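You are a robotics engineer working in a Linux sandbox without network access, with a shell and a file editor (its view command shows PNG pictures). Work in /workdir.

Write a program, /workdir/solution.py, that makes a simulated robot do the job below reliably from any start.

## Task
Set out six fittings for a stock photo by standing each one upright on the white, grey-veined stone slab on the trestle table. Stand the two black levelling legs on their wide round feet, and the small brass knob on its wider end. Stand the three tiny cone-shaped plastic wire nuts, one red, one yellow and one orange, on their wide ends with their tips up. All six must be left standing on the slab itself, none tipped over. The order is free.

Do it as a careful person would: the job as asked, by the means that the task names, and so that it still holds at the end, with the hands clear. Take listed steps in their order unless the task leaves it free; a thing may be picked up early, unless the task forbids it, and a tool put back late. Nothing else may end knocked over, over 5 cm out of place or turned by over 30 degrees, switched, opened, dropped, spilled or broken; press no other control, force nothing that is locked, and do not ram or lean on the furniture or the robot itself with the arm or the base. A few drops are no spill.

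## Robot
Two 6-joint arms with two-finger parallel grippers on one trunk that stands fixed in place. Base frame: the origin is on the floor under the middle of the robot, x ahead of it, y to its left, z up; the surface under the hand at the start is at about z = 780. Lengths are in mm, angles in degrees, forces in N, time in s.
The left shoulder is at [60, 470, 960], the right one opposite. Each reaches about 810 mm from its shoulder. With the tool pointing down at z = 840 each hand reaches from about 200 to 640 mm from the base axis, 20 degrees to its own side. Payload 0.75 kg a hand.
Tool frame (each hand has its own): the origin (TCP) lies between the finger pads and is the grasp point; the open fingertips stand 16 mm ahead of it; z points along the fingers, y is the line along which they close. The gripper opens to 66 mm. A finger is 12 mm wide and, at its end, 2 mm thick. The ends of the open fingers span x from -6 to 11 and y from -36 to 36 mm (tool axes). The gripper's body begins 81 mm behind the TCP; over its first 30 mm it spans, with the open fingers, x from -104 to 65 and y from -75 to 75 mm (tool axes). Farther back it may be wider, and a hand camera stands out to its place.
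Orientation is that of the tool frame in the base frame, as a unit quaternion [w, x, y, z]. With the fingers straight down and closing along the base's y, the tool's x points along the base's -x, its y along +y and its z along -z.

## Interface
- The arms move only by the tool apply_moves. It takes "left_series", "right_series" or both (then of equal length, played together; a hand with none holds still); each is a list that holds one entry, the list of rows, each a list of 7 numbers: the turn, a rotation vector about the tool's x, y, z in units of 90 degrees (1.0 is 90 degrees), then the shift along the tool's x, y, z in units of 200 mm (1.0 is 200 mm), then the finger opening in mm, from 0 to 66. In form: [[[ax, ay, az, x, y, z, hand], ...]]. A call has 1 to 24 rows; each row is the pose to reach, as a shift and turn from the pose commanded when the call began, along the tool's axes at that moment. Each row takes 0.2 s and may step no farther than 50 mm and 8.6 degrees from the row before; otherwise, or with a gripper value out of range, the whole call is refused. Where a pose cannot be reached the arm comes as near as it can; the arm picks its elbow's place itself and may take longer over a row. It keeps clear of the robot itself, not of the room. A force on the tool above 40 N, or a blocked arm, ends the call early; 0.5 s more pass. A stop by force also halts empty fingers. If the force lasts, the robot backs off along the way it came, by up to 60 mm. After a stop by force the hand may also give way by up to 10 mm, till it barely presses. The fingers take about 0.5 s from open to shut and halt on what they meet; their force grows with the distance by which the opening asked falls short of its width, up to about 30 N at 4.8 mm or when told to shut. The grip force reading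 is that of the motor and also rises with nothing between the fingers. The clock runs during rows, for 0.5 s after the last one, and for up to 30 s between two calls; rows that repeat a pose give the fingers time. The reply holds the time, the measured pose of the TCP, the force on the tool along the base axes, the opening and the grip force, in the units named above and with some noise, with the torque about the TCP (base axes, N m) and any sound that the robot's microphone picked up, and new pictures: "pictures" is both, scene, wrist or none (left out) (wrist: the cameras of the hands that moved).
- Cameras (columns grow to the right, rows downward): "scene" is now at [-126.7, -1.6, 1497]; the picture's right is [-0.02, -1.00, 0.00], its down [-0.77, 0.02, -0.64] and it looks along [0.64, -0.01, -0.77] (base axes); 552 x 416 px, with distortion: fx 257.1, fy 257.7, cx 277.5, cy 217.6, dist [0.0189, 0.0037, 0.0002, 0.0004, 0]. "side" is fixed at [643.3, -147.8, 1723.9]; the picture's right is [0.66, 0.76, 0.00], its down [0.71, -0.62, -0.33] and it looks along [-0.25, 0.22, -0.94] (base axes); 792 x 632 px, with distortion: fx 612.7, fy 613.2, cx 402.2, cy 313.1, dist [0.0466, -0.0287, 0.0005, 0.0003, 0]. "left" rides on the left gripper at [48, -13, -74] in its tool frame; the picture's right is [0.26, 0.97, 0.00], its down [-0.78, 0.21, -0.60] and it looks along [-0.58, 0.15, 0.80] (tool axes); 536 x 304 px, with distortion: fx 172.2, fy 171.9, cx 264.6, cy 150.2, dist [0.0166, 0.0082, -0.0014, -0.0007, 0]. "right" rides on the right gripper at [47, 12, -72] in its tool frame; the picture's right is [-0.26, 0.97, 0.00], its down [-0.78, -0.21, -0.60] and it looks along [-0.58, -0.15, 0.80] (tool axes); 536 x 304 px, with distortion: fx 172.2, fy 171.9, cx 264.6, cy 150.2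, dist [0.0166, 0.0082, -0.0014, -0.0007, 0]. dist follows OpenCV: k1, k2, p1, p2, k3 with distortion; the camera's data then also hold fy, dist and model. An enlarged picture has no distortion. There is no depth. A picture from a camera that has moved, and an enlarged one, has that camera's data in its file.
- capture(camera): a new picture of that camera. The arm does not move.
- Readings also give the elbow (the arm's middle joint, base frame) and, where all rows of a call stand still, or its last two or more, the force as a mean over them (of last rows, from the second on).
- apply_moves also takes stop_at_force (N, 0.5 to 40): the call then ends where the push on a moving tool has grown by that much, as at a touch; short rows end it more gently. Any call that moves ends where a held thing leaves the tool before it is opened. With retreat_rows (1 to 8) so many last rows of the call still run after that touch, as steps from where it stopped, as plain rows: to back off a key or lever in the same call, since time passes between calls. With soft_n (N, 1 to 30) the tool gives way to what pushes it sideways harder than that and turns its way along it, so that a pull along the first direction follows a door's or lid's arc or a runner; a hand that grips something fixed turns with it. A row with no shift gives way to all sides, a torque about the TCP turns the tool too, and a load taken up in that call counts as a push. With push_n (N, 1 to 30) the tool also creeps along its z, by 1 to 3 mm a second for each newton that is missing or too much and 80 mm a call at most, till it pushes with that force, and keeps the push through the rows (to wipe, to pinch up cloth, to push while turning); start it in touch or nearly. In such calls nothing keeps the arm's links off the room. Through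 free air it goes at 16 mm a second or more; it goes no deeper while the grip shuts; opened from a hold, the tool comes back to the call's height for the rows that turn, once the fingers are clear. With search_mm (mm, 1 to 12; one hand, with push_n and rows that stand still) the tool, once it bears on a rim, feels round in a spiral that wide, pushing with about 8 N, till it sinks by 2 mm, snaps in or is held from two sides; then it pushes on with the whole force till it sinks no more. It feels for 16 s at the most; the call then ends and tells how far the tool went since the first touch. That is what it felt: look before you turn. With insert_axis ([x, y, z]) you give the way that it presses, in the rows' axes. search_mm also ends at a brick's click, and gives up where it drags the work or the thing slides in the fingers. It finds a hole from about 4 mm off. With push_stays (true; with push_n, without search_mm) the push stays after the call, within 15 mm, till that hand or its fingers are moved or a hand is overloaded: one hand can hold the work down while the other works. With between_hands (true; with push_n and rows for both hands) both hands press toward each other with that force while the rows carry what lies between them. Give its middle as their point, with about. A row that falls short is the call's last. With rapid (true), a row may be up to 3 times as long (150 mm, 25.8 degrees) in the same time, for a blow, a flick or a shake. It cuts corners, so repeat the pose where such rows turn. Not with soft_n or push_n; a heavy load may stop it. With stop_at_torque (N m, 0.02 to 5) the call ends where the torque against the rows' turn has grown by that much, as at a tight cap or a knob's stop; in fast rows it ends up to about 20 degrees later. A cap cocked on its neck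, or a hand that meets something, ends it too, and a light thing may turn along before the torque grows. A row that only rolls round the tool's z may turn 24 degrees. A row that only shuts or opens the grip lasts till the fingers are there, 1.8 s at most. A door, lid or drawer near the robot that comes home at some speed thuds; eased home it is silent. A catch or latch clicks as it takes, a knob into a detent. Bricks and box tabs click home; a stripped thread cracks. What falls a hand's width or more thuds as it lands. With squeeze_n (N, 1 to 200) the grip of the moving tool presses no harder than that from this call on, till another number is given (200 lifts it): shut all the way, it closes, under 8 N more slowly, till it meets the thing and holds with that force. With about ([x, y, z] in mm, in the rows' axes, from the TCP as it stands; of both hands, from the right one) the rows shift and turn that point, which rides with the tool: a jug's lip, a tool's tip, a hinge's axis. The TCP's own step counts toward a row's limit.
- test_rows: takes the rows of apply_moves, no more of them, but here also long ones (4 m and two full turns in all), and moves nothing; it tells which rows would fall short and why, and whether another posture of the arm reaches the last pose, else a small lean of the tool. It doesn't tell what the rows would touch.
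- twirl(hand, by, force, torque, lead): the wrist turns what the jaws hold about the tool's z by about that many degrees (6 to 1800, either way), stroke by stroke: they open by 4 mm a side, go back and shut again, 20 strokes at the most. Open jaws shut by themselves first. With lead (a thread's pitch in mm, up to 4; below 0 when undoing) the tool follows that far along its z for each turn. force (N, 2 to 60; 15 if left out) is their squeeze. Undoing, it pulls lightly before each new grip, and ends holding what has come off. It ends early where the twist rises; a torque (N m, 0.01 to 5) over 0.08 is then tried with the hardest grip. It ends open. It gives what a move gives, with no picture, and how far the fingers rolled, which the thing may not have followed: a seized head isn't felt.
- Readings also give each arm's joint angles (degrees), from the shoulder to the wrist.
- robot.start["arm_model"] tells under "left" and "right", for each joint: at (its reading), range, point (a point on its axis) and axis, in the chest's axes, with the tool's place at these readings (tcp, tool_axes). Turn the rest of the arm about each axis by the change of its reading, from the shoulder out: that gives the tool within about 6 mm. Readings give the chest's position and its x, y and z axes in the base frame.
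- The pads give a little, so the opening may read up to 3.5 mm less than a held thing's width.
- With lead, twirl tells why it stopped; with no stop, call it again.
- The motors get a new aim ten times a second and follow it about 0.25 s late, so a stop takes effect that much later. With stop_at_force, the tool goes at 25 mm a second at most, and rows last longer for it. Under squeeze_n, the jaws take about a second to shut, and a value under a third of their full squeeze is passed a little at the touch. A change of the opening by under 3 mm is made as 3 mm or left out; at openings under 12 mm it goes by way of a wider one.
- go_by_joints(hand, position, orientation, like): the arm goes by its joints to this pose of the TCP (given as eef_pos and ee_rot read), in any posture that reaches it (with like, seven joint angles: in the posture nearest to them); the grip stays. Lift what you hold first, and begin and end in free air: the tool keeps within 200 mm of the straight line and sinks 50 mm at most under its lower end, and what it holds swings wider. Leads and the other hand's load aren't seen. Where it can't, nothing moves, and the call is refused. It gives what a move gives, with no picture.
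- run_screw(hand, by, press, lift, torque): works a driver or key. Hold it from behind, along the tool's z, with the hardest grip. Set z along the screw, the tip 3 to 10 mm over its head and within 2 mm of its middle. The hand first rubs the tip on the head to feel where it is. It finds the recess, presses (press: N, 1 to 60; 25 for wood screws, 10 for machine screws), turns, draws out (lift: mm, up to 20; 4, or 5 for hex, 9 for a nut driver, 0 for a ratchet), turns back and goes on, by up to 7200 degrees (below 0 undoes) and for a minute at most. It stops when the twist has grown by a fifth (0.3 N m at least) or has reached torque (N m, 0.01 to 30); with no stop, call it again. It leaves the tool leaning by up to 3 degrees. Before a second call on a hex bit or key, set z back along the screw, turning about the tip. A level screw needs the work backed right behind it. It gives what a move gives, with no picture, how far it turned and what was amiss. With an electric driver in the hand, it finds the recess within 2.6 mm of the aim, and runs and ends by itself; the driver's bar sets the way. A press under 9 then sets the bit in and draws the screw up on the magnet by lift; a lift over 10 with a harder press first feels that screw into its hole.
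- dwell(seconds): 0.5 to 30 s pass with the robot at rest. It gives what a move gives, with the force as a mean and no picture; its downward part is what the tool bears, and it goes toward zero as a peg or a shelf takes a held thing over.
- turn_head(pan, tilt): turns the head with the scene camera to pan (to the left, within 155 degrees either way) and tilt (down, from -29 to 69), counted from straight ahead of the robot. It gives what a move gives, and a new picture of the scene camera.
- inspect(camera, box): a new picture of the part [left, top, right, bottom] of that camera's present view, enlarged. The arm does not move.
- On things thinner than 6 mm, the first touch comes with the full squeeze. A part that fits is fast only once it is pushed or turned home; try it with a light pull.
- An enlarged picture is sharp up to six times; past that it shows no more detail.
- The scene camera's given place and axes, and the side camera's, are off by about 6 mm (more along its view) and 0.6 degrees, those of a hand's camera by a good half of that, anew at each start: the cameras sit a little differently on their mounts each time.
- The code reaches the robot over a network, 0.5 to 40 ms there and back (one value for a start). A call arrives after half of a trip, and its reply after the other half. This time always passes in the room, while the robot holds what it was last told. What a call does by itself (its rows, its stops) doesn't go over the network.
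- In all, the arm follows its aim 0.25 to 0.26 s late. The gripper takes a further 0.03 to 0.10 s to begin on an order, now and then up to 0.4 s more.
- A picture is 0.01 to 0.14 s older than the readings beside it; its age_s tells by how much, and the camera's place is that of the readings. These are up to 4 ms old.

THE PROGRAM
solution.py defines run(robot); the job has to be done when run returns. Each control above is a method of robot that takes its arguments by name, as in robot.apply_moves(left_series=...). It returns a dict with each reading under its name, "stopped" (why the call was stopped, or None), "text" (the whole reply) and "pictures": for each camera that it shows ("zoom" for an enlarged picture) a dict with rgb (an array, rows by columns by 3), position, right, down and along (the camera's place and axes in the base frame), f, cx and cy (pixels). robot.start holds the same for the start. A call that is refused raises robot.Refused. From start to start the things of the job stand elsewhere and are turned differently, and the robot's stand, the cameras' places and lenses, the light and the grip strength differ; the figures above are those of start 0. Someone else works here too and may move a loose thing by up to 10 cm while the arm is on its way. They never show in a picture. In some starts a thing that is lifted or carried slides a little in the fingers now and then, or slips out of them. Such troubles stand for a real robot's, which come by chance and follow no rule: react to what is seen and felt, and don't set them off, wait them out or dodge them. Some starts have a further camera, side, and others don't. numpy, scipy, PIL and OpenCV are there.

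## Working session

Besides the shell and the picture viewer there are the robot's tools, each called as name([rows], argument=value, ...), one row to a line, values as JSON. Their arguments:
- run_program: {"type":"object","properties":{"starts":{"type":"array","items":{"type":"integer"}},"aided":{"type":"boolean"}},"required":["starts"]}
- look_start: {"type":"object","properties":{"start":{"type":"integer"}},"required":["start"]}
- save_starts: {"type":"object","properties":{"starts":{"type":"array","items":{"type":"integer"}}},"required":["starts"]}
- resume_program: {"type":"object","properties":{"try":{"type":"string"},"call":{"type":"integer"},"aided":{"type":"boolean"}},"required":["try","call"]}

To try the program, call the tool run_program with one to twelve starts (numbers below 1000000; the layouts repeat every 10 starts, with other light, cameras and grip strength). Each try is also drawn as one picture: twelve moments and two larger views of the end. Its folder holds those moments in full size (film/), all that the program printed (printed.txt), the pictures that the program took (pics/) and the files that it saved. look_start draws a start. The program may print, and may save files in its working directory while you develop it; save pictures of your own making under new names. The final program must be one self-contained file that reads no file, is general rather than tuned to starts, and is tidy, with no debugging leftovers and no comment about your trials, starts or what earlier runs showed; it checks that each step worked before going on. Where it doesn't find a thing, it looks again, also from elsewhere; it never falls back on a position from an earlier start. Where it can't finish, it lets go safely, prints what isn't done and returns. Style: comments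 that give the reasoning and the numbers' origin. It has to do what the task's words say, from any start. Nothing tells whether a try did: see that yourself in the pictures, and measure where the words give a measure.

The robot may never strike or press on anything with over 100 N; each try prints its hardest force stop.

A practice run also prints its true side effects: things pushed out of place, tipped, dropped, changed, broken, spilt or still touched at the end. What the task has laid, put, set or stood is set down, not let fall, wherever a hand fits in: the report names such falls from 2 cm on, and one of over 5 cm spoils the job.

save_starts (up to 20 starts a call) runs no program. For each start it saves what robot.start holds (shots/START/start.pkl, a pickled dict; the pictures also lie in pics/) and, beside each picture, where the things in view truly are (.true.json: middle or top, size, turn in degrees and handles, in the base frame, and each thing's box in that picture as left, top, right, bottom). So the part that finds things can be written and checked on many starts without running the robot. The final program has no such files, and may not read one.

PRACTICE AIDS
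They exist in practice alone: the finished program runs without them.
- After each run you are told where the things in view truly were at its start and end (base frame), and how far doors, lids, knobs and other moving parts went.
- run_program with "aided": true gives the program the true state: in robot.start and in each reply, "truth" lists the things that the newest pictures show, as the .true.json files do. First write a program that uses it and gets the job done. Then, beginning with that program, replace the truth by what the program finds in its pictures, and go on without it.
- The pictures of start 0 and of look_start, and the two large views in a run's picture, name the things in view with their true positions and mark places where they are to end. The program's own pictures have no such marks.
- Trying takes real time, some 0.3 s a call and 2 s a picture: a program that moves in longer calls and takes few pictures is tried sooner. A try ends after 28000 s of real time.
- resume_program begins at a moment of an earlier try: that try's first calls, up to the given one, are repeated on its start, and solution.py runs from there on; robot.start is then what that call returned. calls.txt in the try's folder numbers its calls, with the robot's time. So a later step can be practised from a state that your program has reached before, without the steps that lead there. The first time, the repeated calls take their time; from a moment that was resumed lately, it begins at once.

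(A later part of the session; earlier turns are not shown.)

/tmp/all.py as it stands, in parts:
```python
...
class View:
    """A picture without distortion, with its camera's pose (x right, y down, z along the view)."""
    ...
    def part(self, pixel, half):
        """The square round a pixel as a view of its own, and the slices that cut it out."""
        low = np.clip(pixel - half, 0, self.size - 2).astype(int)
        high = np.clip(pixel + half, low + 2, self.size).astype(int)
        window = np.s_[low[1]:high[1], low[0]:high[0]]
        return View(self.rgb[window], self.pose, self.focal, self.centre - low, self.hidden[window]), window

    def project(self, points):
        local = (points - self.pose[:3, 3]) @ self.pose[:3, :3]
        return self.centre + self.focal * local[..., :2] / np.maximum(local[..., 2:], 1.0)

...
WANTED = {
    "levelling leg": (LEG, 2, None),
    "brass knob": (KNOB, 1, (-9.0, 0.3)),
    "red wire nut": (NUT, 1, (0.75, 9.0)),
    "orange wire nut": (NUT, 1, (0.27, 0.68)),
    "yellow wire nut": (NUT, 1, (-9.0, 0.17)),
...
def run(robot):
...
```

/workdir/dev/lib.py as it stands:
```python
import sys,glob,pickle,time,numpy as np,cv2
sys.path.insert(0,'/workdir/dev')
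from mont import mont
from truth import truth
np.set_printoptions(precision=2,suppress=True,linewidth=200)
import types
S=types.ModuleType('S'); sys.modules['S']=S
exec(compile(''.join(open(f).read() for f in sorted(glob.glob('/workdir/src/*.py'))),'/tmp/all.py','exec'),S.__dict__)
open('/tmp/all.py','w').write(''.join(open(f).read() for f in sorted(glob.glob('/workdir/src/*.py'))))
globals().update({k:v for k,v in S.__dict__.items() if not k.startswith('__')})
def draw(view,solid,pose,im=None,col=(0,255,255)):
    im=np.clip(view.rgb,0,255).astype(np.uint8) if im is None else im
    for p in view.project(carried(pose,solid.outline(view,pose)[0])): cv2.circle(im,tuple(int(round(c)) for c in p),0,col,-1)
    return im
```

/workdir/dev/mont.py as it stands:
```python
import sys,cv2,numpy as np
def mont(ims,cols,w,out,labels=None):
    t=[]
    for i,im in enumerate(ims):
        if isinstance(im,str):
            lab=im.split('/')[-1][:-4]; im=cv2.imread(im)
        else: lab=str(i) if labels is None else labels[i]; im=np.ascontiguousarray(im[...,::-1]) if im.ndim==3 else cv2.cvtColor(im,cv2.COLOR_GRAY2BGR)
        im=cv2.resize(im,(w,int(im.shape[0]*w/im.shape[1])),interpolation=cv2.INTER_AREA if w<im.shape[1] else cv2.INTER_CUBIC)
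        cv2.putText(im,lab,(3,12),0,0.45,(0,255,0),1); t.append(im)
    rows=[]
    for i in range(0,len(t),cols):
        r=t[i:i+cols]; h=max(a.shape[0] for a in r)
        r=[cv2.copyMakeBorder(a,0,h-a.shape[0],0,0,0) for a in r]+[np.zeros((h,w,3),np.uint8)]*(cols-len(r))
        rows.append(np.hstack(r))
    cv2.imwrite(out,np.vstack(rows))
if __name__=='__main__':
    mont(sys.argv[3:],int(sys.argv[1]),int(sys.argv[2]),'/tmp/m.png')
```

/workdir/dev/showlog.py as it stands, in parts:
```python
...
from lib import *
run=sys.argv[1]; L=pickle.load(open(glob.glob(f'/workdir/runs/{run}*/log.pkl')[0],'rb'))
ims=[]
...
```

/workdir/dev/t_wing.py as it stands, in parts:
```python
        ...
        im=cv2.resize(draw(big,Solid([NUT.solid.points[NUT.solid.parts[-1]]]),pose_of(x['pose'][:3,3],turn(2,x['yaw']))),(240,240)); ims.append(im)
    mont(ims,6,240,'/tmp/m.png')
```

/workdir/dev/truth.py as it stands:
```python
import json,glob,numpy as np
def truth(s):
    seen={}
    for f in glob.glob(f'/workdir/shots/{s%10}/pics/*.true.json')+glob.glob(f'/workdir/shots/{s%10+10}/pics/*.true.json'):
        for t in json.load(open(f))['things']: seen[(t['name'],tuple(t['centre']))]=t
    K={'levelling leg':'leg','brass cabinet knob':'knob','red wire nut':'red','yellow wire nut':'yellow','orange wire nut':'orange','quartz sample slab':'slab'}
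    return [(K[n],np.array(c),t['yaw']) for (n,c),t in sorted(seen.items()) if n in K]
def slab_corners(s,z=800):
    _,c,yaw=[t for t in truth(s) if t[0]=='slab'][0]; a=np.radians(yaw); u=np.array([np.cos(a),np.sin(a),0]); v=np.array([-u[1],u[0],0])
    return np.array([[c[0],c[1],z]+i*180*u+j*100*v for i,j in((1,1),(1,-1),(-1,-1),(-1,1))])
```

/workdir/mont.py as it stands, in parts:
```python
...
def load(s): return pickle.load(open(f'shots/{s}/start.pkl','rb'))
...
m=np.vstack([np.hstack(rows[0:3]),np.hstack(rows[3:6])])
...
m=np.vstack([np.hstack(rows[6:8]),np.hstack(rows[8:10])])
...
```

```bash
cd /workdir; for d in runs/019*; do echo == $d; grep -E "DROP|PRINT|MOVE|LYING|LOOKED" $d/log.txt | grep -v "PRINT dropped" | sed -E 's/ q \[.*//; s/SURVEY.* ([a-z]{3}-LYING[^ ]*).*/SURVEY \1/' | cut -c1-130; done
```

```text
== runs/019_start110
[40|44s] MOVE levelling leg left lean 24/24 from [429.0, 259.0] to [581.0, 102.0, 800.0]
[51|63s] DROP levelling leg  [516.0, 203.0, 826.0] tilt 27.1
[68|84s] MOVE yellow wire nut right lean 31/31 from [431.0, 12.0] to [578.0, -59.0, 800.0]
[79|106s] DROP yellow wire nut  [521.0, -32.0, 825.0] tilt 32.7
[90|112s] SURVEY yel-LYING102(444,-72)0.86
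[93|131s] MOVE levelling leg left lean 16/16 from [634.0, 372.0] to [589.0, 180.0, 800.0]
[104|152s] DROP levelling leg  [609.0, 175.0, 829.0] tilt 31.1
[115|158s] SURVEY yel-LYING102(444,-72)0.86
[118|176s] MOVE brass knob right lean 31/31 from [520.0, -200.0] to [567.0, -55.0, 800.0]
[128|192s] DROP brass knob edge [544.0, -121.0, 817.0] tilt 0.2
[139|198s] SURVEY yel-LYING102(444,-72)0.85
[142|217s] MOVE red wire nut left lean 24/24 from [459.0, 126.0] to [560.0, 91.0, 800.0]
[153|236s] DROP red wire nut  [492.0, 111.0, 824.0] tilt 30.2
[164|243s] SURVEY yel-LYING102(444,-72)0.85
[177|256s] SURVEY yel-LYING102(444,-72)0.85
[183|278s] MOVE brass knob right lean 42/48 from [542.0, -159.0] to [599.0, -51.0, 800.0]
[201|297s] PRINT the brass knob is no longer before the fingers
[211|304s] SURVEY yel-LYING102(444,-72)0.86
[224|317s] SURVEY yel-LYING102(444,-72)0.85
[227|334s] MOVE red wire nut right lean 45/42 from [431.0, 88.0] to [574.0, -29.0, 800.0]
[273|383s] SURVEY yel-LYING102(444,-72)0.85
[279|406s] MOVE brass knob right lean 38/38 from [564.0, -140.0] to [430.0, 90.0, 780.0]
[290|422s] PRINT the fingers missed the brass knob
[300|427s] SURVEY bra-LYING90(559,-138)0.81
[306|455s] MOVE brass knob right lean 45/45 from [563.0, -134.0] to [430.0, 120.0, 780.0]
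[313|467s] PRINT the fingers missed the brass knob
[323|474s] SURVEY bra-LYING113(565,-132)0.83
[326|504s] PRINT the brass knob is not as the head camera showed it
[335|508s] SURVEY bra-LYING113(565,-132)0.83
[348|522s] SURVEY bra-LYING113(565,-132)0.83
[351|540s] PRINT the brass knob is not as the head camera showed it
[360|544s] SURVEY bra-LYING113(565,-132)0.82
[366|581s] MOVE brass knob right lean 45/45 from [567.0, -127.0] to [430.0, 60.0, 780.0]
[381|599s] PRINT the fingers missed the brass knob
[391|606s] SURVEY yel-LYING102(444,-72)0.85
[394|626s] PRINT the brass knob is not as the head camera showed it
[403|629s] SURVEY yel-LYING102(444,-72)0.85
[416|643s] SURVEY yel-LYING102(444,-72)0.86
[422|682s] MOVE brass knob right lean 42/52 from [562.0, -126.0] to [445.0, 75.0, 780.0]
[440|701s] PRINT the fingers do not get round the brass knob
[450|707s] SURVEY yel-LYING102(444,-72)0.86
[456|734s] MOVE brass knob right lean 42/52 from [559.0, -128.0] to [445.0, 45.0, 780.0]
[474|753s] PRINT the fingers do not get round the brass knob
[484|759s] SURVEY yel-LYING102(444,-72)0.86
[490|783s] MOVE brass knob right lean 52/42 from [560.0, -130.0] to [430.0, 15.0, 780.0]
[494|791s] PRINT the brass knob is no longer before the fingers
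[504|798s] SURVEY yel-LYING102(444,-72)0.85
[517|812s] SURVEY yel-LYING102(444,-72)0.87
[520|834s] PRINT the brass knob is not as the head camera showed it
[529|837s] SURVEY yel-LYING102(444,-72)0.86
[625|1006s] LOOKED ROUND ['red', 'bra', 'ora', 'lev', 'yel']
[633|1006s] SURVEY yel-LYING102(444,-72)0.86
[715|1180s] LOOKED ROUND ['red', 'bra', 'ora', 'lev', 'yel']
[715|1180s] PRINT Not done: a levelling leg was not found; a brass knob does not stand on the slab; a orange wire nut does not sta
== runs/019_start112
[43|41s] MOVE yellow wire nut right lean 31/31 from [557.0, -199.0] to [597.0, -76.0, 800.0]
[54|62s] DROP yellow wire nut  [558.0, -195.0, 824.0] tilt 30.0
[65|68s] SURVEY yel-LYING99(539,-237)0.76
[68|80s] MOVE levelling leg left lean 24/24 from [427.0, 349.0] to [620.0, 144.0, 800.0]
[70|83s] PRINT the levelling leg is no longer before the fingers
[80|86s] SURVEY yel-LYING99(539,-237)0.77
[83|98s] MOVE levelling leg left lean 24/24 from [481.0, 363.0] to [603.0, 129.0, 800.0]
[93|113s] DROP levelling leg edge [535.0, 256.0, 813.0] tilt 0.7
[104|118s] SURVEY yel-LYING99(539,-237)0.76
[107|142s] MOVE levelling leg left lean 31/31 from [366.0, 251.0] to [603.0, 67.0, 800.0]
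[122|169s] DROP levelling leg  [604.0, 110.0, 830.0] tilt 37.5
[133|174s] SURVEY yel-LYING99(539,-237)0.76
[146|185s] SURVEY yel-LYING99(539,-237)0.76
[149|206s] MOVE yellow wire nut right lean 45/42 from [542.0, -238.0] to [597.0, -31.0, 800.0]
[194|268s] MOVE orange wire nut left lean 16/16 from [339.0, -58.0] to [614.0, 179.0, 800.0]
[205|287s] DROP orange wire nut  [346.0, -57.0, 824.0] tilt 29.2
[219|310s] MOVE brass knob right lean 31/31 from [459.0, -231.0] to [587.0, -86.0, 800.0]
[234|333s] DROP brass knob  [469.0, -223.0, 825.0] tilt 33.1
[248|354s] MOVE brass knob right lean 24/24 from [468.0, -248.0] to [587.0, -86.0, 800.0]
[287|419s] MOVE red wire nut left lean 31/31 from [518.0, 188.0] to [645.0, 164.0, 800.0]
[298|440s] DROP red wire nut  [630.0, 165.0, 824.0] tilt 29.6
[403|582s] LOOKED ROUND ['yel', 'bra', 'lev', 'red', 'ora']
[406|586s] PRINT the orange wire nut is not where it was
[500|715s] LOOKED ROUND ['yel', 'bra', 'lev', 'red', 'ora']
[503|720s] PRINT the orange wire nut is not where it was
[565|794s] LOOKED ROUND ['yel', 'bra', 'lev', 'red', 'lev', 'ora']
[568|798s] PRINT the orange wire nut is not where it was
[592|821s] PRINT the levelling leg is not where it was
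[676|938s] LOOKED ROUND ['yel', 'bra', 'lev', 'red', 'ora']
[679|942s] PRINT the orange wire nut is not where it was
[773|1072s] LOOKED ROUND ['yel', 'bra', 'lev', 'red', 'ora']
[776|1077s] PRINT the orange wire nut is not where it was
[870|1204s] LOOKED ROUND ['yel', 'bra', 'lev', 'red', 'ora']
[873|1209s] PRINT the orange wire nut is not where it was
[979|1347s] LOOKED ROUND ['yel', 'bra', 'lev', 'red', 'ora']
[982|1352s] PRINT the orange wire nut is not where it was
[1076|1482s] LOOKED ROUND ['yel', 'bra', 'lev', 'red']
[1136|1555s] LOOKED ROUND ['yel', 'bra', 'lev', 'red', 'lev', 'ora']
[1139|1560s] PRINT the orange wire nut is not where it was
[1235|1692s] LOOKED ROUND ['yel', 'bra', 'lev', 'red', 'lev']
[1235|1692s] PRINT Not done: a orange wire nut was not found; a levelling leg does not stand on the slab
== runs/019_start116
[40|43s] MOVE levelling leg left lean 31/31 from [434.0, 55.0] to [609.0, 107.0, 800.0]
[52|62s] DROP levelling leg  [432.0, 21.0, 834.0] tilt 38.9
[66|81s] MOVE levelling leg left lean 24/24 from [429.0, -4.0] to [610.0, 168.0, 800.0]
[76|97s] DROP levelling leg edge [517.0, 81.0, 816.0] tilt 0.5
[87|102s] SURVEY lev-LYING100(421,83)0.84
[90|115s] MOVE levelling leg left lean 24/24 from [416.0, 344.0] to [610.0, 169.0, 800.0]
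[126|149s] SURVEY lev-LYING100(421,83)0.83
[129|161s] MOVE levelling leg left lean 42/52 from [423.0, 83.0] to [660.0, 76.0, 800.0]
[172|217s] MOVE brass knob right lean 31/31 from [640.0, -202.0] to [577.0, -62.0, 800.0]
[182|233s] DROP brass knob edge [604.0, -130.0, 818.0] tilt 0.3
[193|239s] SURVEY bra-LYING113(575,-149)0.85
[199|255s] MOVE red wire nut right lean 31/31 from [462.0, -63.0] to [572.0, -67.0, 800.0]
[218|283s] DROP red wire nut  [549.0, -61.0, 826.0] tilt 37.2
[229|290s] SURVEY bra-LYING113(575,-149)0.85
[235|306s] MOVE red wire nut right lean 38/38 from [543.0, -57.0] to [587.0, -37.0, 800.0]
[271|338s] SURVEY bra-LYING113(575,-149)0.85
[277|355s] MOVE yellow wire nut right lean 31/31 from [386.0, -183.0] to [572.0, -82.0, 800.0]
[292|382s] DROP yellow wire nut  [552.0, -97.0, 825.0] tilt 30.1
[303|388s] SURVEY bra-LYING113(575,-149)0.86
[309|403s] MOVE orange wire nut left lean 38/38 from [495.0, -13.0] to [572.0, 23.0, 800.0]
[320|422s] DROP orange wire nut  [503.0, -17.0, 824.0] tilt 28.4
[331|428s] SURVEY bra-LYING113(575,-149)0.86
[337|443s] MOVE orange wire nut left lean 38/38 from [410.0, -59.0] to [572.0, 23.0, 800.0]
[376|481s] SURVEY bra-LYING113(575,-149)0.86
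[379|493s] MOVE brass knob right lean 31/31 from [576.0, -148.0] to [550.0, -180.0, 780.0]
[421|534s] SURVEY bra-LYING112(544,-182)0.80
[424|546s] MOVE brass knob right lean 42/52 from [548.0, -179.0] to [642.0, -78.0, 800.0]
[471|609s] LOOKED ROUND ['lev', 'lev', 'red', 'ora', 'bra', 'yel']
[471|609s] PRINT All six fittings stand on the slab.
== runs/019_start118
[43|50s] MOVE levelling leg right lean 38/38 from [359.0, 63.0] to [627.0, -86.0, 800.0]
[54|71s] DROP levelling leg  [538.0, -42.0, 828.0] tilt 27.9
[68|91s] MOVE red wire nut right lean 16/16 from [459.0, -261.0] to [594.0, -181.0, 800.0]
[79|113s] DROP red wire nut  [578.0, -192.0, 823.0] tilt 33.0
[93|133s] MOVE levelling leg left lean 45/45 from [472.0, 189.0] to [624.0, 39.0, 800.0]
[108|156s] DROP levelling leg  [552.0, 101.0, 833.0] tilt 34.1
[122|177s] MOVE levelling leg left lean 45/45 from [551.0, 118.0] to [624.0, 39.0, 800.0]
[164|231s] MOVE orange wire nut right lean 24/24 from [336.0, -185.0] to [601.0, -121.0, 800.0]
[179|255s] DROP orange wire nut  [398.0, -169.0, 821.0] tilt 27.5
[190|262s] SURVEY ora-LYING98(429,-112)0.91
[203|276s] SURVEY ora-LYING98(429,-112)0.91
[206|290s] MOVE brass knob right lean 24/24 from [527.0, -375.0] to [592.0, -113.0, 800.0]
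[219|317s] DROP brass knob  [590.0, -103.0, 825.0] tilt 33.1
[230|323s] SURVEY bra-LYING113(614,-45)0.81
[233|336s] MOVE orange wire nut right lean 36/52 from [430.0, -114.0] to [663.0, -128.0, 800.0]
[276|383s] SURVEY bra-LYING113(614,-45)0.81
[282|399s] MOVE yellow wire nut right lean 31/31 from [478.0, -359.0] to [668.0, -220.0, 800.0]
[293|424s] DROP yellow wire nut  [666.0, -219.0, 825.0] tilt 49.2
[304|431s] SURVEY bra-LYING113(614,-45)0.81
[310|447s] MOVE yellow wire nut right lean 42/52 from [652.0, -229.0] to [686.0, -206.0, 800.0]
[347|491s] SURVEY bra-LYING113(614,-45)0.81
[353|507s] MOVE brass knob right lean 45/45 from [615.0, -43.0] to [490.0, -165.0, 780.0]
[392|548s] SURVEY bra-LYING90(490,-167)0.93
[395|561s] MOVE brass knob right lean 42/48 from [490.0, -167.0] to [631.0, -56.0, 800.0]
[527|742s] LOOKED ROUND ['lev', 'ora', 'yel', 'bra', 'red']
[619|876s] LOOKED ROUND ['lev', 'ora', 'yel', 'bra', 'red']
[619|876s] PRINT Not done: a levelling leg was not found
```

```bash
cd /workdir; cat > dev/crop.py <<'E'
"""python3 dev/crop.py RUN:n[:x,y[:half]] ... : logged views, cut round a place"""
from lib import *
ims=[]; C={}
for a in sys.argv[1:]:
    run,n,*r=a.split(':')
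    if run not in C: C[run]=[e for e in pickle.load(open(glob.glob(f'/workdir/runs/{run}*/log.pkl')[0],'rb')) if e['k'] in('look','mosaic') and 'view' in e]
    e=min([e for e in C[run] if not r or e['k']=='mosaic'],key=lambda e:abs(e['n']-int(n))); v=View(*e['view'])
    if r:
        p=np.array([*map(float,r[0].split(',')),815]); v,_=v.part(v.project(p),float(r[1]) if len(r)>1 else 80); z=300/v.size[1]
        v=View(cv2.resize(v.rgb,None,fx=z,fy=z,interpolation=cv2.INTER_CUBIC),v.pose,v.focal*z,(v.centre+.5)*z-.5)
    im=np.clip(v.rgb,0,255).astype(np.uint8).copy()
    for tag,name,pose,score in e['fits']: draw(v,WANTED[name][0].solid,pose,im)
    cv2.putText(im,f'{run[-3:]} {e["n"]}',(24,20),0,0.6,(255,0,0),2); ims.append(im)
import os
mont(ims,int(os.environ.get('C',4)),int(os.environ.get('W',360)),'/tmp/m.png')
E
python3 dev/crop.py 019_start110:90:508,209 019_start112:104:520,275 019_start118:65:525,-28 019_start110:139:560,-140:50 019_start110:90:440,-65:40 019_start110:300:560,-140:50 019_start110:323:560,-140:50 019_start112:565:520,275; cp /tmp/m.png /tmp/m1.png; grep -E "^\[(18[0-9]|19[0-9]|20[01]|27[6-9]|28[0-9]|290)\|" runs/019_start110/log.txt | cut -c1-200;  C=3 W=480 python3 dev/crop.py 019_start110:183 019_start110:189 019_start110:201 019_start110:279 019_start110:288 019_start110:440
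```

```text
[180|274s]   again bra raw [-5.8, -0.1, 4.8] [-5.4, 0.1, 4.6] 0.85 tilt 89.7 head 156 TRUE [554.0, -153.0, 794.0] yaw 102.0 tilt 180 z [780.0, 808.0]
[182|278s]   fingers 42 -> 42.0 0.0
[183|278s]   again bra raw [10.6, 2.9, -4.9] [10.0, 2.4, -5.2] 0.80 tilt 113.0 head 24 TRUE [554.0, -153.0, 794.0] yaw 102.0 tilt 180 z [780.0, 808.0]
[183|278s] MOVE brass knob right lean 42/48 from [542.0, -159.0] to [599.0, -51.0, 800.0] q [47.0, 46.0, 78.0, -50.0, 52.0, -77.0] [43.0, 52.0, 64.0, -43.0, 25.0, 61.0] way 2
[185|283s]   follow [1.9, -2.2, 0.4] 0.70 miss [1.2, 2.5, 50.5] z 799.9 wing -46
[187|285s]   follow [4.9, 0.3, -2.8] 0.57 miss [1.2, -2.3, 20.8] z 797.5 wing -48
[189|287s]   follow [1.7, 1.4, -0.8] 0.45 miss [-0.9, -0.3, 2.7] z 796.6 wing -52
[191|289s]   follow [0.7, 0.5, -0.1] 0.51 miss [0.2, -0.8, 16.6] z 797.4 wing -54
[193|291s]   follow [1.3, 2.0, -0.2] 0.44 miss [-2.5, -0.6, 2.1] z 797.2 wing -54
[195|292s]   follow [1.4, 0.0, -1.0] 0.46 miss [1.8, -1.7, 16.4] z 796.3 wing -56
[197|294s]   follow [0.3, 1.2, 0.7] 0.45 miss [-2.9, -0.9, 2.8] z 797.0 wing -55
[199|296s]   follow [1.2, 0.1, -0.5] 0.49 miss [4.4, -2.6, 14.4] z 796.5 wing -55
[201|297s] PRINT the brass knob is no longer before the fingers
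[276|401s]   again bra raw [0.7, 8.9, 1.2] [0.4, 6.9, 1.1] 0.68 tilt 113.1 head 88 
[278|406s]   fingers 42 -> 42.0 0.2
[279|406s]   again bra raw [-1.7, -10.1, 3.3] [-1.5, -10.0, 2.9] 0.90 tilt 90.1 head -96 
[279|406s] MOVE brass knob right lean 38/38 from [564.0, -140.0] to [430.0, 90.0, 780.0] q [22.0, 53.0, 62.0, 46.0, 54.0, -87.0] [55.0, 56.0, 58.0, 11.0, 27.0, -12.0] way 2
[281|410s]   follow [-0.4, -2.9, -0.1] 0.84 miss [2.5, 0.4, 48.8] z 798.4 wing 83
[283|413s]   follow [-0.6, -3.2, 0.4] 0.77 miss [2.1, 2.2, 13.2] z 798.4 wing 83
[285|414s]   follow [-0.4, -1.1, -0.3] 0.73 miss [1.0, 2.8, 0.6] z 798.2 wing 80
[287|416s]   follow [0.2, 0.1, 0.2] 0.75 miss [-0.6, 0.6, 15.8] z 797.9 wing 77
[289|418s]   follow [-0.8, -0.6, -0.3] 0.72 miss [0.6, -0.7, -1.1] z 797.5 wing 73
[290|422s]   fingers 0 -> 0.0 6.8
[290|422s] PRINT the fingers missed the brass knob
```

View /tmp/m1.png

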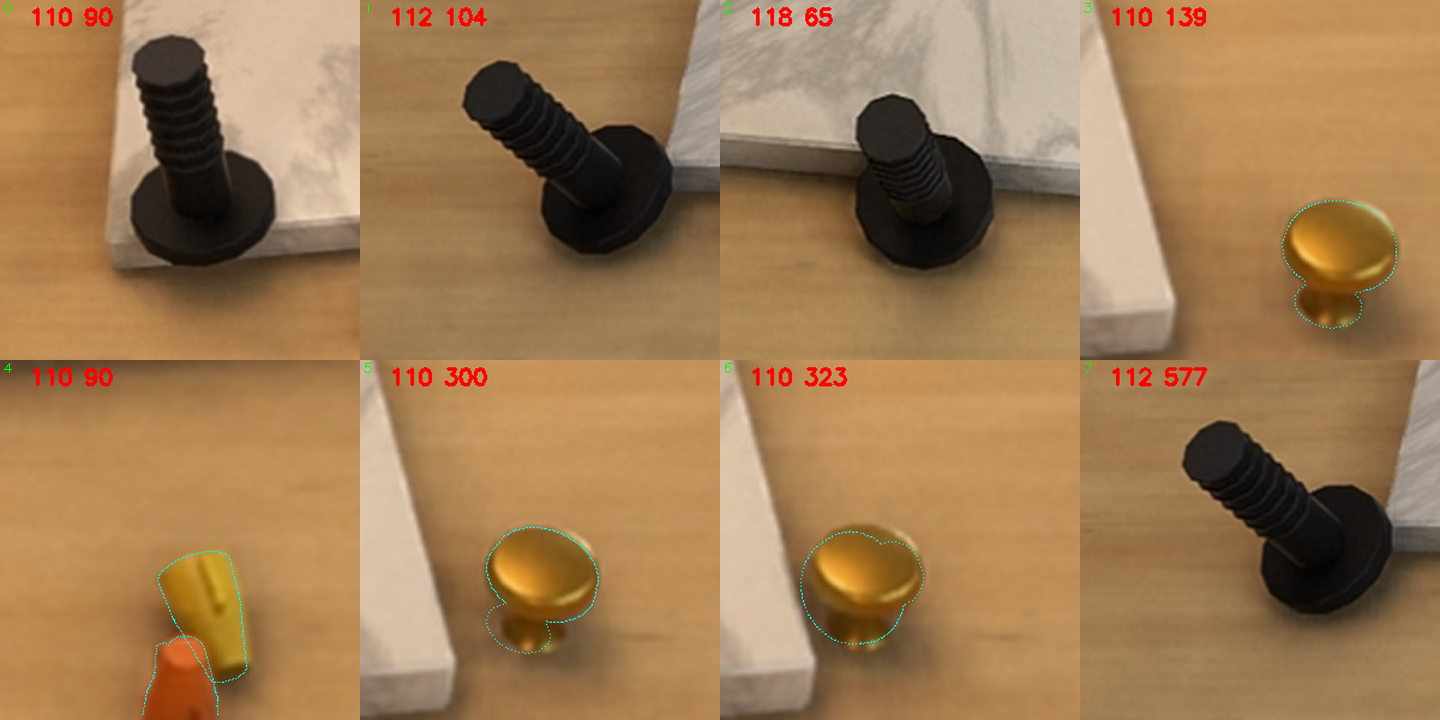

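View /tmp/m.png

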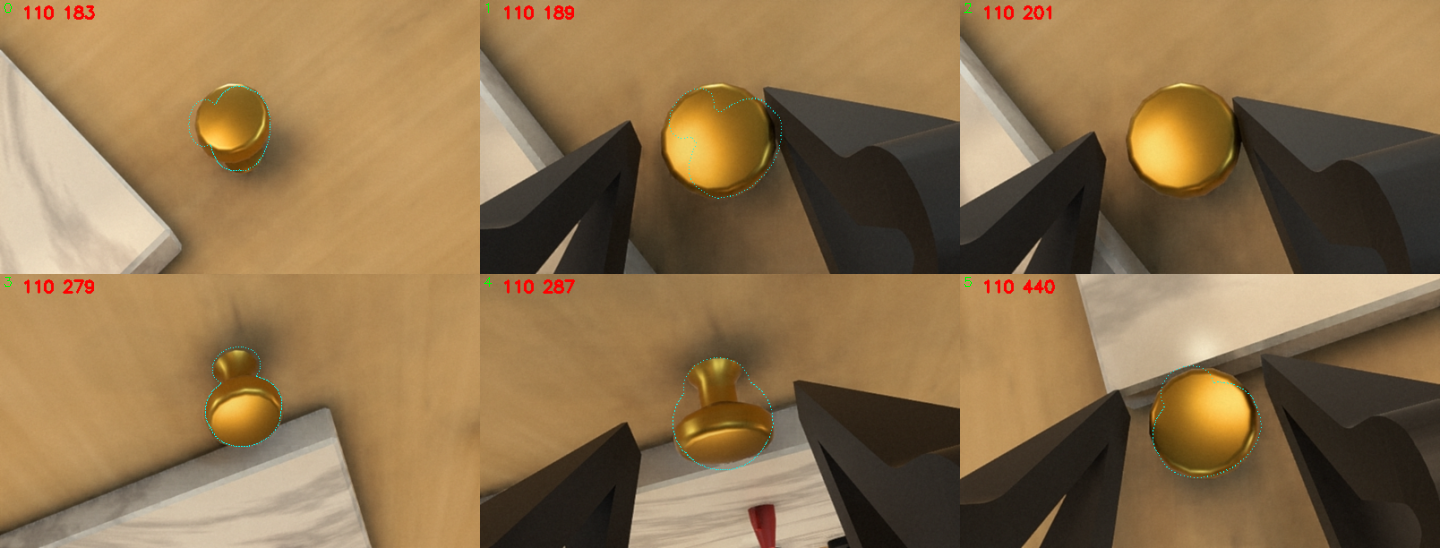

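```bash
cd /workdir && ls && wc -l src/*.py && cat src/a_geom.py src/b_view.py
```

```text
dev
mont.py
pics
runs
shots
solution.py
src
start0
summ.py
   75 src/a_geom.py
  180 src/b_view.py
  308 src/c_find.py
  249 src/d_arm.py
  322 src/e_plan.py
  329 src/f_job.py
 1463 total
"""Stand two levelling legs, a brass knob and three wire nuts upright on the stone slab."""
from dataclasses import dataclass, replace

import cv2
import numpy as np
from scipy.ndimage import map_coordinates
from scipy.optimize import least_squares
from scipy.spatial.distance import cdist
from scipy.spatial.transform import Rotation

TABLE_Z = 780.0
UP = np.array([0.0, 0.0, 1.0])


class Setback(Exception):
    """A step did not go as planned, so the table has to be surveyed anew."""


# ---------------------------------------------------------------- poses

def pose_of(position=(0, 0, 0), rotation=np.eye(3)):
    """4 x 4 matrices; like the other helpers here it also takes whole arrays of poses."""
    position, rotation = np.asarray(position, float), np.asarray(rotation, float)
    pose = np.zeros(np.broadcast_shapes(position.shape[:-1], rotation.shape[:-2]) + (4, 4))
    pose[..., :3, :3], pose[..., :3, 3], pose[..., 3, 3] = rotation, position, 1
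    return pose


def turn(axis, degrees):
    """Rotation matrices about coordinate axis 0, 1 or 2."""
    angle = np.radians(degrees)
    i, j = (axis + 1) % 3, (axis + 2) % 3
    matrix = np.zeros(np.shape(angle) + (3, 3))
    matrix[..., axis, axis] = 1
    matrix[..., i, i] = matrix[..., j, j] = np.cos(angle)
    matrix[..., j, i] = np.sin(angle)
    matrix[..., i, j] = -np.sin(angle)
    return matrix


def pointing(heading, lean):
    """Tool axes with the jaws level and the fingers leaning from straight down toward a heading."""
    return turn(2, heading) @ turn(1, 180 - np.asarray(lean))


def heading_of(vector):
    return np.degrees(np.arctan2(vector[..., 1], vector[..., 0]))


def wrapped(degrees, period=360):
    return (degrees + period / 2) % period - period / 2


def carried(pose, points):
    """Points given in a pose's frame, in the outer frame."""
    return points @ np.swapaxes(pose[..., :3, :3], -1, -2) + pose[..., None, :3, 3]


def shifted(pose, shift):
    return pose_of(pose[..., :3, 3] + shift, pose[..., :3, :3])


def nudged(pose, change, pivot):
    """A pose turned about a point by the rotation vector change[3:] (degrees) and shifted by change[:3]."""
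    spin = Rotation.from_rotvec(np.radians(change[3:])).as_matrix()
    return pose_of(pivot + change[:3] - spin @ pivot, spin) @ pose


def between(start, end, step, step_degrees):
    """Evenly spaced poses on the straight way from start (left out) to end."""
    shift = end[:3, 3] - start[:3, 3]
    spin = Rotation.from_matrix(end[:3, :3] @ start[:3, :3].T).as_rotvec()
    count = int(np.ceil(max(1, np.linalg.norm(shift) / step, np.degrees(np.linalg.norm(spin)) / step_degrees)))
    share = np.arange(1, count + 1)[:, None] / count
    return pose_of(start[:3, 3] + share * shift, Rotation.from_rotvec(share * spin).as_matrix() @ start[:3, :3])


# ---------------------------------------------------------------- pictures

class View:
    """A picture without distortion, with its camera's pose (x right, y down, z along the view)."""

    def __init__(self, rgb, pose, focal, centre, hidden=None):
        self.rgb, self.pose, self.focal = rgb.astype(np.float32), pose, focal
        self.centre = np.asarray(centre, float)
        self.size = np.array(rgb.shape[1::-1])
        self.hidden = np.zeros(rgb.shape[:2], bool) if hidden is None else hidden    # behind the fingers

    def scale(self, point):
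        """Pixels a millimetre at this point."""
        return self.focal / max((point - self.pose[:3, 3]) @ self.pose[:3, 2], 1.0)

    def part(self, pixel, half):
        """The square round a pixel as a view of its own, and the slices that cut it out."""
        low = np.clip(pixel - half, 0, self.size - 2).astype(int)
        high = np.clip(pixel + half, low + 2, self.size).astype(int)
        window = np.s_[low[1]:high[1], low[0]:high[0]]
        return View(self.rgb[window], self.pose, self.focal, self.centre - low, self.hidden[window]), window

    def project(self, points):
        local = (points - self.pose[:3, 3]) @ self.pose[:3, :3]
        return self.centre + self.focal * local[..., :2] / np.maximum(local[..., 2:], 1.0)

    def on_level(self, pixels, z):
        """Where the rays through these pixels meet the height z."""
        flat = (np.asarray(pixels, float) - self.centre) / self.focal
        rays = np.concatenate([flat, np.ones_like(flat[..., :1])], -1) @ self.pose[:3, :3].T
        return self.pose[:3, 3] + rays * (z - self.pose[2, 3]) / np.minimum(rays[..., 2:], -1e-3)

    def sample(self, image, points, outside=0.0):
        """The image's values where these points show."""
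        pixels = self.project(points)
        return map_coordinates(image, [pixels[..., 1], pixels[..., 0]], order=1, cval=outside)


def camera_pose(picture):
    axes = Rotation.from_matrix(np.column_stack([picture[key] for key in ("right", "down", "along")]))
    return pose_of(picture["position"], axes.as_matrix())


class Camera:
    """Takes enlarged pictures, which come without distortion, and corrects the pose given with them."""

    def __init__(self, robot, name):
        self.robot, self.name = robot, name
        first = robot.start["pictures"][name]
        self.size = np.array(first["rgb"].shape[1::-1])
        self.focal, self.centre = first["f"], np.array([first["cx"], first["cy"]])
        self.mount = np.eye(4)      # true pose in the frame of the given pose

    def zoom(self, direction, factor):
        """A picture enlarged round a direction (in the camera's axes), or as near it as fits."""
        half = np.round(self.size / (2 * np.clip(factor, 1, 6)))
        pixel = self.centre + self.focal * direction[:2] / max(direction[2], 1e-3)
        pixel = np.clip(np.round(pixel), half, self.size - half)
        box = [int(value) for value in np.r_[pixel - half, pixel + half]]
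        picture = self.robot.inspect(camera=self.name, box=box)["pictures"]["zoom"]
        return View(picture["rgb"], camera_pose(picture) @ self.mount, picture["f"], (picture["cx"], picture["cy"]))

    def mosaic(self, pose, points, focal):
        """One sharp picture of all these points, pieced together from enlarged ones."""
        local = carried(np.linalg.inv(pose), points)
        slopes = local[:, :2] / np.maximum(local[:, 2:], 1.0)
        low = np.maximum(slopes.min(0), (3 - self.centre) / self.focal)
        high = np.minimum(slopes.max(0), (self.size - 3 - self.centre) / self.focal)
        rgb = np.zeros((*((high - low) * focal).astype(int)[::-1], 3), np.float32)
        # The pieces overlap by a tenth, which takes up the lens's distortion.
        counts = np.ceil((high - low) * focal / (0.9 * self.size)).astype(int)
        for cell in np.ndindex(*counts):
            middle = low + (high - low) * (np.array(cell) + 0.5) / counts
            piece = self.zoom(np.r_[middle, 1], focal / self.focal)
            (left, top), (right, bottom) = [np.array(rgb.shape[1::-1]) * (np.array(cell) + k) // counts for k in (0, 1)]
            scale = piece.focal / focal
            corner = piece.centre + piece.focal * low + scale * np.array([left, top])
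            rgb[top:bottom, left:right] = cv2.warpAffine(
                piece.rgb, np.c_[scale * np.eye(2), corner], (int(right - left), int(bottom - top)),
                flags=cv2.INTER_LINEAR | cv2.WARP_INVERSE_MAP, borderMode=cv2.BORDER_REPLICATE)
        return View(rgb, piece.pose, focal, -low * focal)


# ---------------------------------------------------------------- fitting a known shape to its outline

class Solid:
    """A shape made of convex parts, each given by its corner points."""

    def __init__(self, parts):
        self.points = np.concatenate(parts).astype(float)
        self.parts = np.split(np.arange(len(self.points)), np.cumsum([len(part) for part in parts])[:-1])

    def hulls(self, pixels):
        return [part[cv2.convexHull(pixels[part].astype(np.float32), returnPoints=False)[:, 0]] for part in self.parts]

    def outline(self, view, pose):
        """Points of the solid that lie on its outline in a view, with their outward normals there."""
        pixels = view.project(carried(pose, self.points))
        rims = []
        for hull in self.hulls(pixels):
            sides = pixels[np.roll(hull, -1)] - pixels[hull]
            lengths = np.linalg.norm(sides, axis=1) + 1e-9
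            rims.append((hull, lengths, sides[:, ::-1] * [1, -1] / lengths[:, None]))
        step = np.clip(sum(rim[1].sum() for rim in rims) / 360, 1, 4)
        points, normals = [], []
        for hull, lengths, outward in rims:
            ends = np.cumsum(lengths)
            along = np.linspace(0, ends[-1], int(np.clip(ends[-1] / step, 4, 2000)), endpoint=False)
            side = np.searchsorted(ends, along, side="right")
            rest = ((ends[side] - along) / lengths[side])[:, None]
            local = self.points[hull[side]] * rest + self.points[np.roll(hull, -1)[side]] * (1 - rest)
            beside = view.project(carried(pose, local)) + 0.8 * outward[side]
            shows = ((beside > 3) & (beside < view.size - 4)).all(1)
            for other, _, other_outward in rims:
                shows &= (beside @ other_outward.T - (pixels[other] * other_outward).sum(1)).max(1) > 0
            points.append(local[shows])
            normals.append(outward[side][shows])
        return np.concatenate(points), np.concatenate(normals)

    def mask(self, view, pose):
        pixels = np.clip(view.project(carried(pose, self.points)), -1e4, 1e4)
        mask = np.zeros(view.size[::-1], np.uint8)
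        for hull in self.hulls(pixels):
            cv2.fillConvexPoly(mask, np.round(pixels[hull] * 8).astype(np.int32), 1, shift=3)
        return mask > 0


def box(x, y, z):
    return np.array([(a, b, c) for a in x for b in y for c in z], float)


def turned_parts(profile):
    """The cones between the (height, radius) pairs of a turned part."""
    ring = turn(2, np.arange(0, 360, 15))[:, :, 0]
    rings = [ring * radius + UP * height for height, radius in profile]
    return [np.concatenate(pair) for pair in zip(rings, rings[1:])]


def nearest_edges(image, pixels, normals, reach):
    """Offset and steepness of the strongest fall of the image along each normal, near ones favoured."""
    offsets = np.arange(-reach - 1, reach + 1.01, 0.5)
    at = pixels[:, None] + offsets[:, None] * normals[:, None]
    values = map_coordinates(image, [at[..., 1], at[..., 0]], order=1, mode="nearest")
    falls, offsets = (values[:, :-4] - values[:, 4:]) / 2, offsets[2:-2]
    best = np.clip(np.argmax(falls * np.exp(-0.5 * (offsets / reach) ** 2), 1), 1, len(offsets) - 2)
    before, peak, after = (falls[np.arange(len(best)), best + k] for k in (-1, 0, 1))
    vertex = 0.5 * (before - after) / np.minimum(before - 2 * peak + after, -1e-6)
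    return offsets[best] + 0.5 * np.clip(vertex, -1, 1), peak


def fit_outline(view, image, solid, guess, pivot, spread, reaches):
    """The pose at which a solid's outline lies on the edge of a bright patch of the image.

    spread is the guess's uncertainty (three shifts in mm, three turns about pivot in degrees), reaches the
    shrinking search distances in pixels. Also gives the share of the outline that found its edge.
    """
    change, stiffness = np.zeros(6), np.asarray(spread, float) ** -2
    for reach in reaches:
        points, normals = solid.outline(view, nudged(guess, change, pivot))
        pixels = view.project(carried(nudged(guess, change, pivot), points))
        shows = ~view.hidden[tuple(np.round(pixels).astype(int).T[::-1])]
        points, normals, pixels = points[shows], normals[shows], pixels[shows]
        if len(points) < 12:
            return guess, 0.0
        offsets, falls = nearest_edges(cv2.GaussianBlur(image, (0, 0), max(0.8, reach / 6)), pixels, normals, reach)
        trust = np.clip(falls / max(np.percentile(falls, 60), 1e-6), 0, 1)

        def misses(change):
            return ((view.project(carried(nudged(guess, change, pivot), points)) - pixels) * normals).sum(1) - offsets

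        for _ in range(3):
            miss = misses(change)
            slope = np.array([misses(change + step) - miss for step in 1e-3 * np.eye(6)]).T / 1e-3
            # Neighbouring points share their errors, so ten of them count as one good to a pixel.
            weight = 0.1 * trust / (1 + (miss / (0.4 * reach)) ** 2) ** 2
            change -= np.linalg.solve(slope.T @ (slope * weight[:, None]) + np.diag(stiffness),
                                      slope.T @ (weight * miss) + stiffness * change)
    return nudged(guess, change, pivot), float(np.mean((abs(misses(change)) < reach / 2) & (trust > 0.25)))
```

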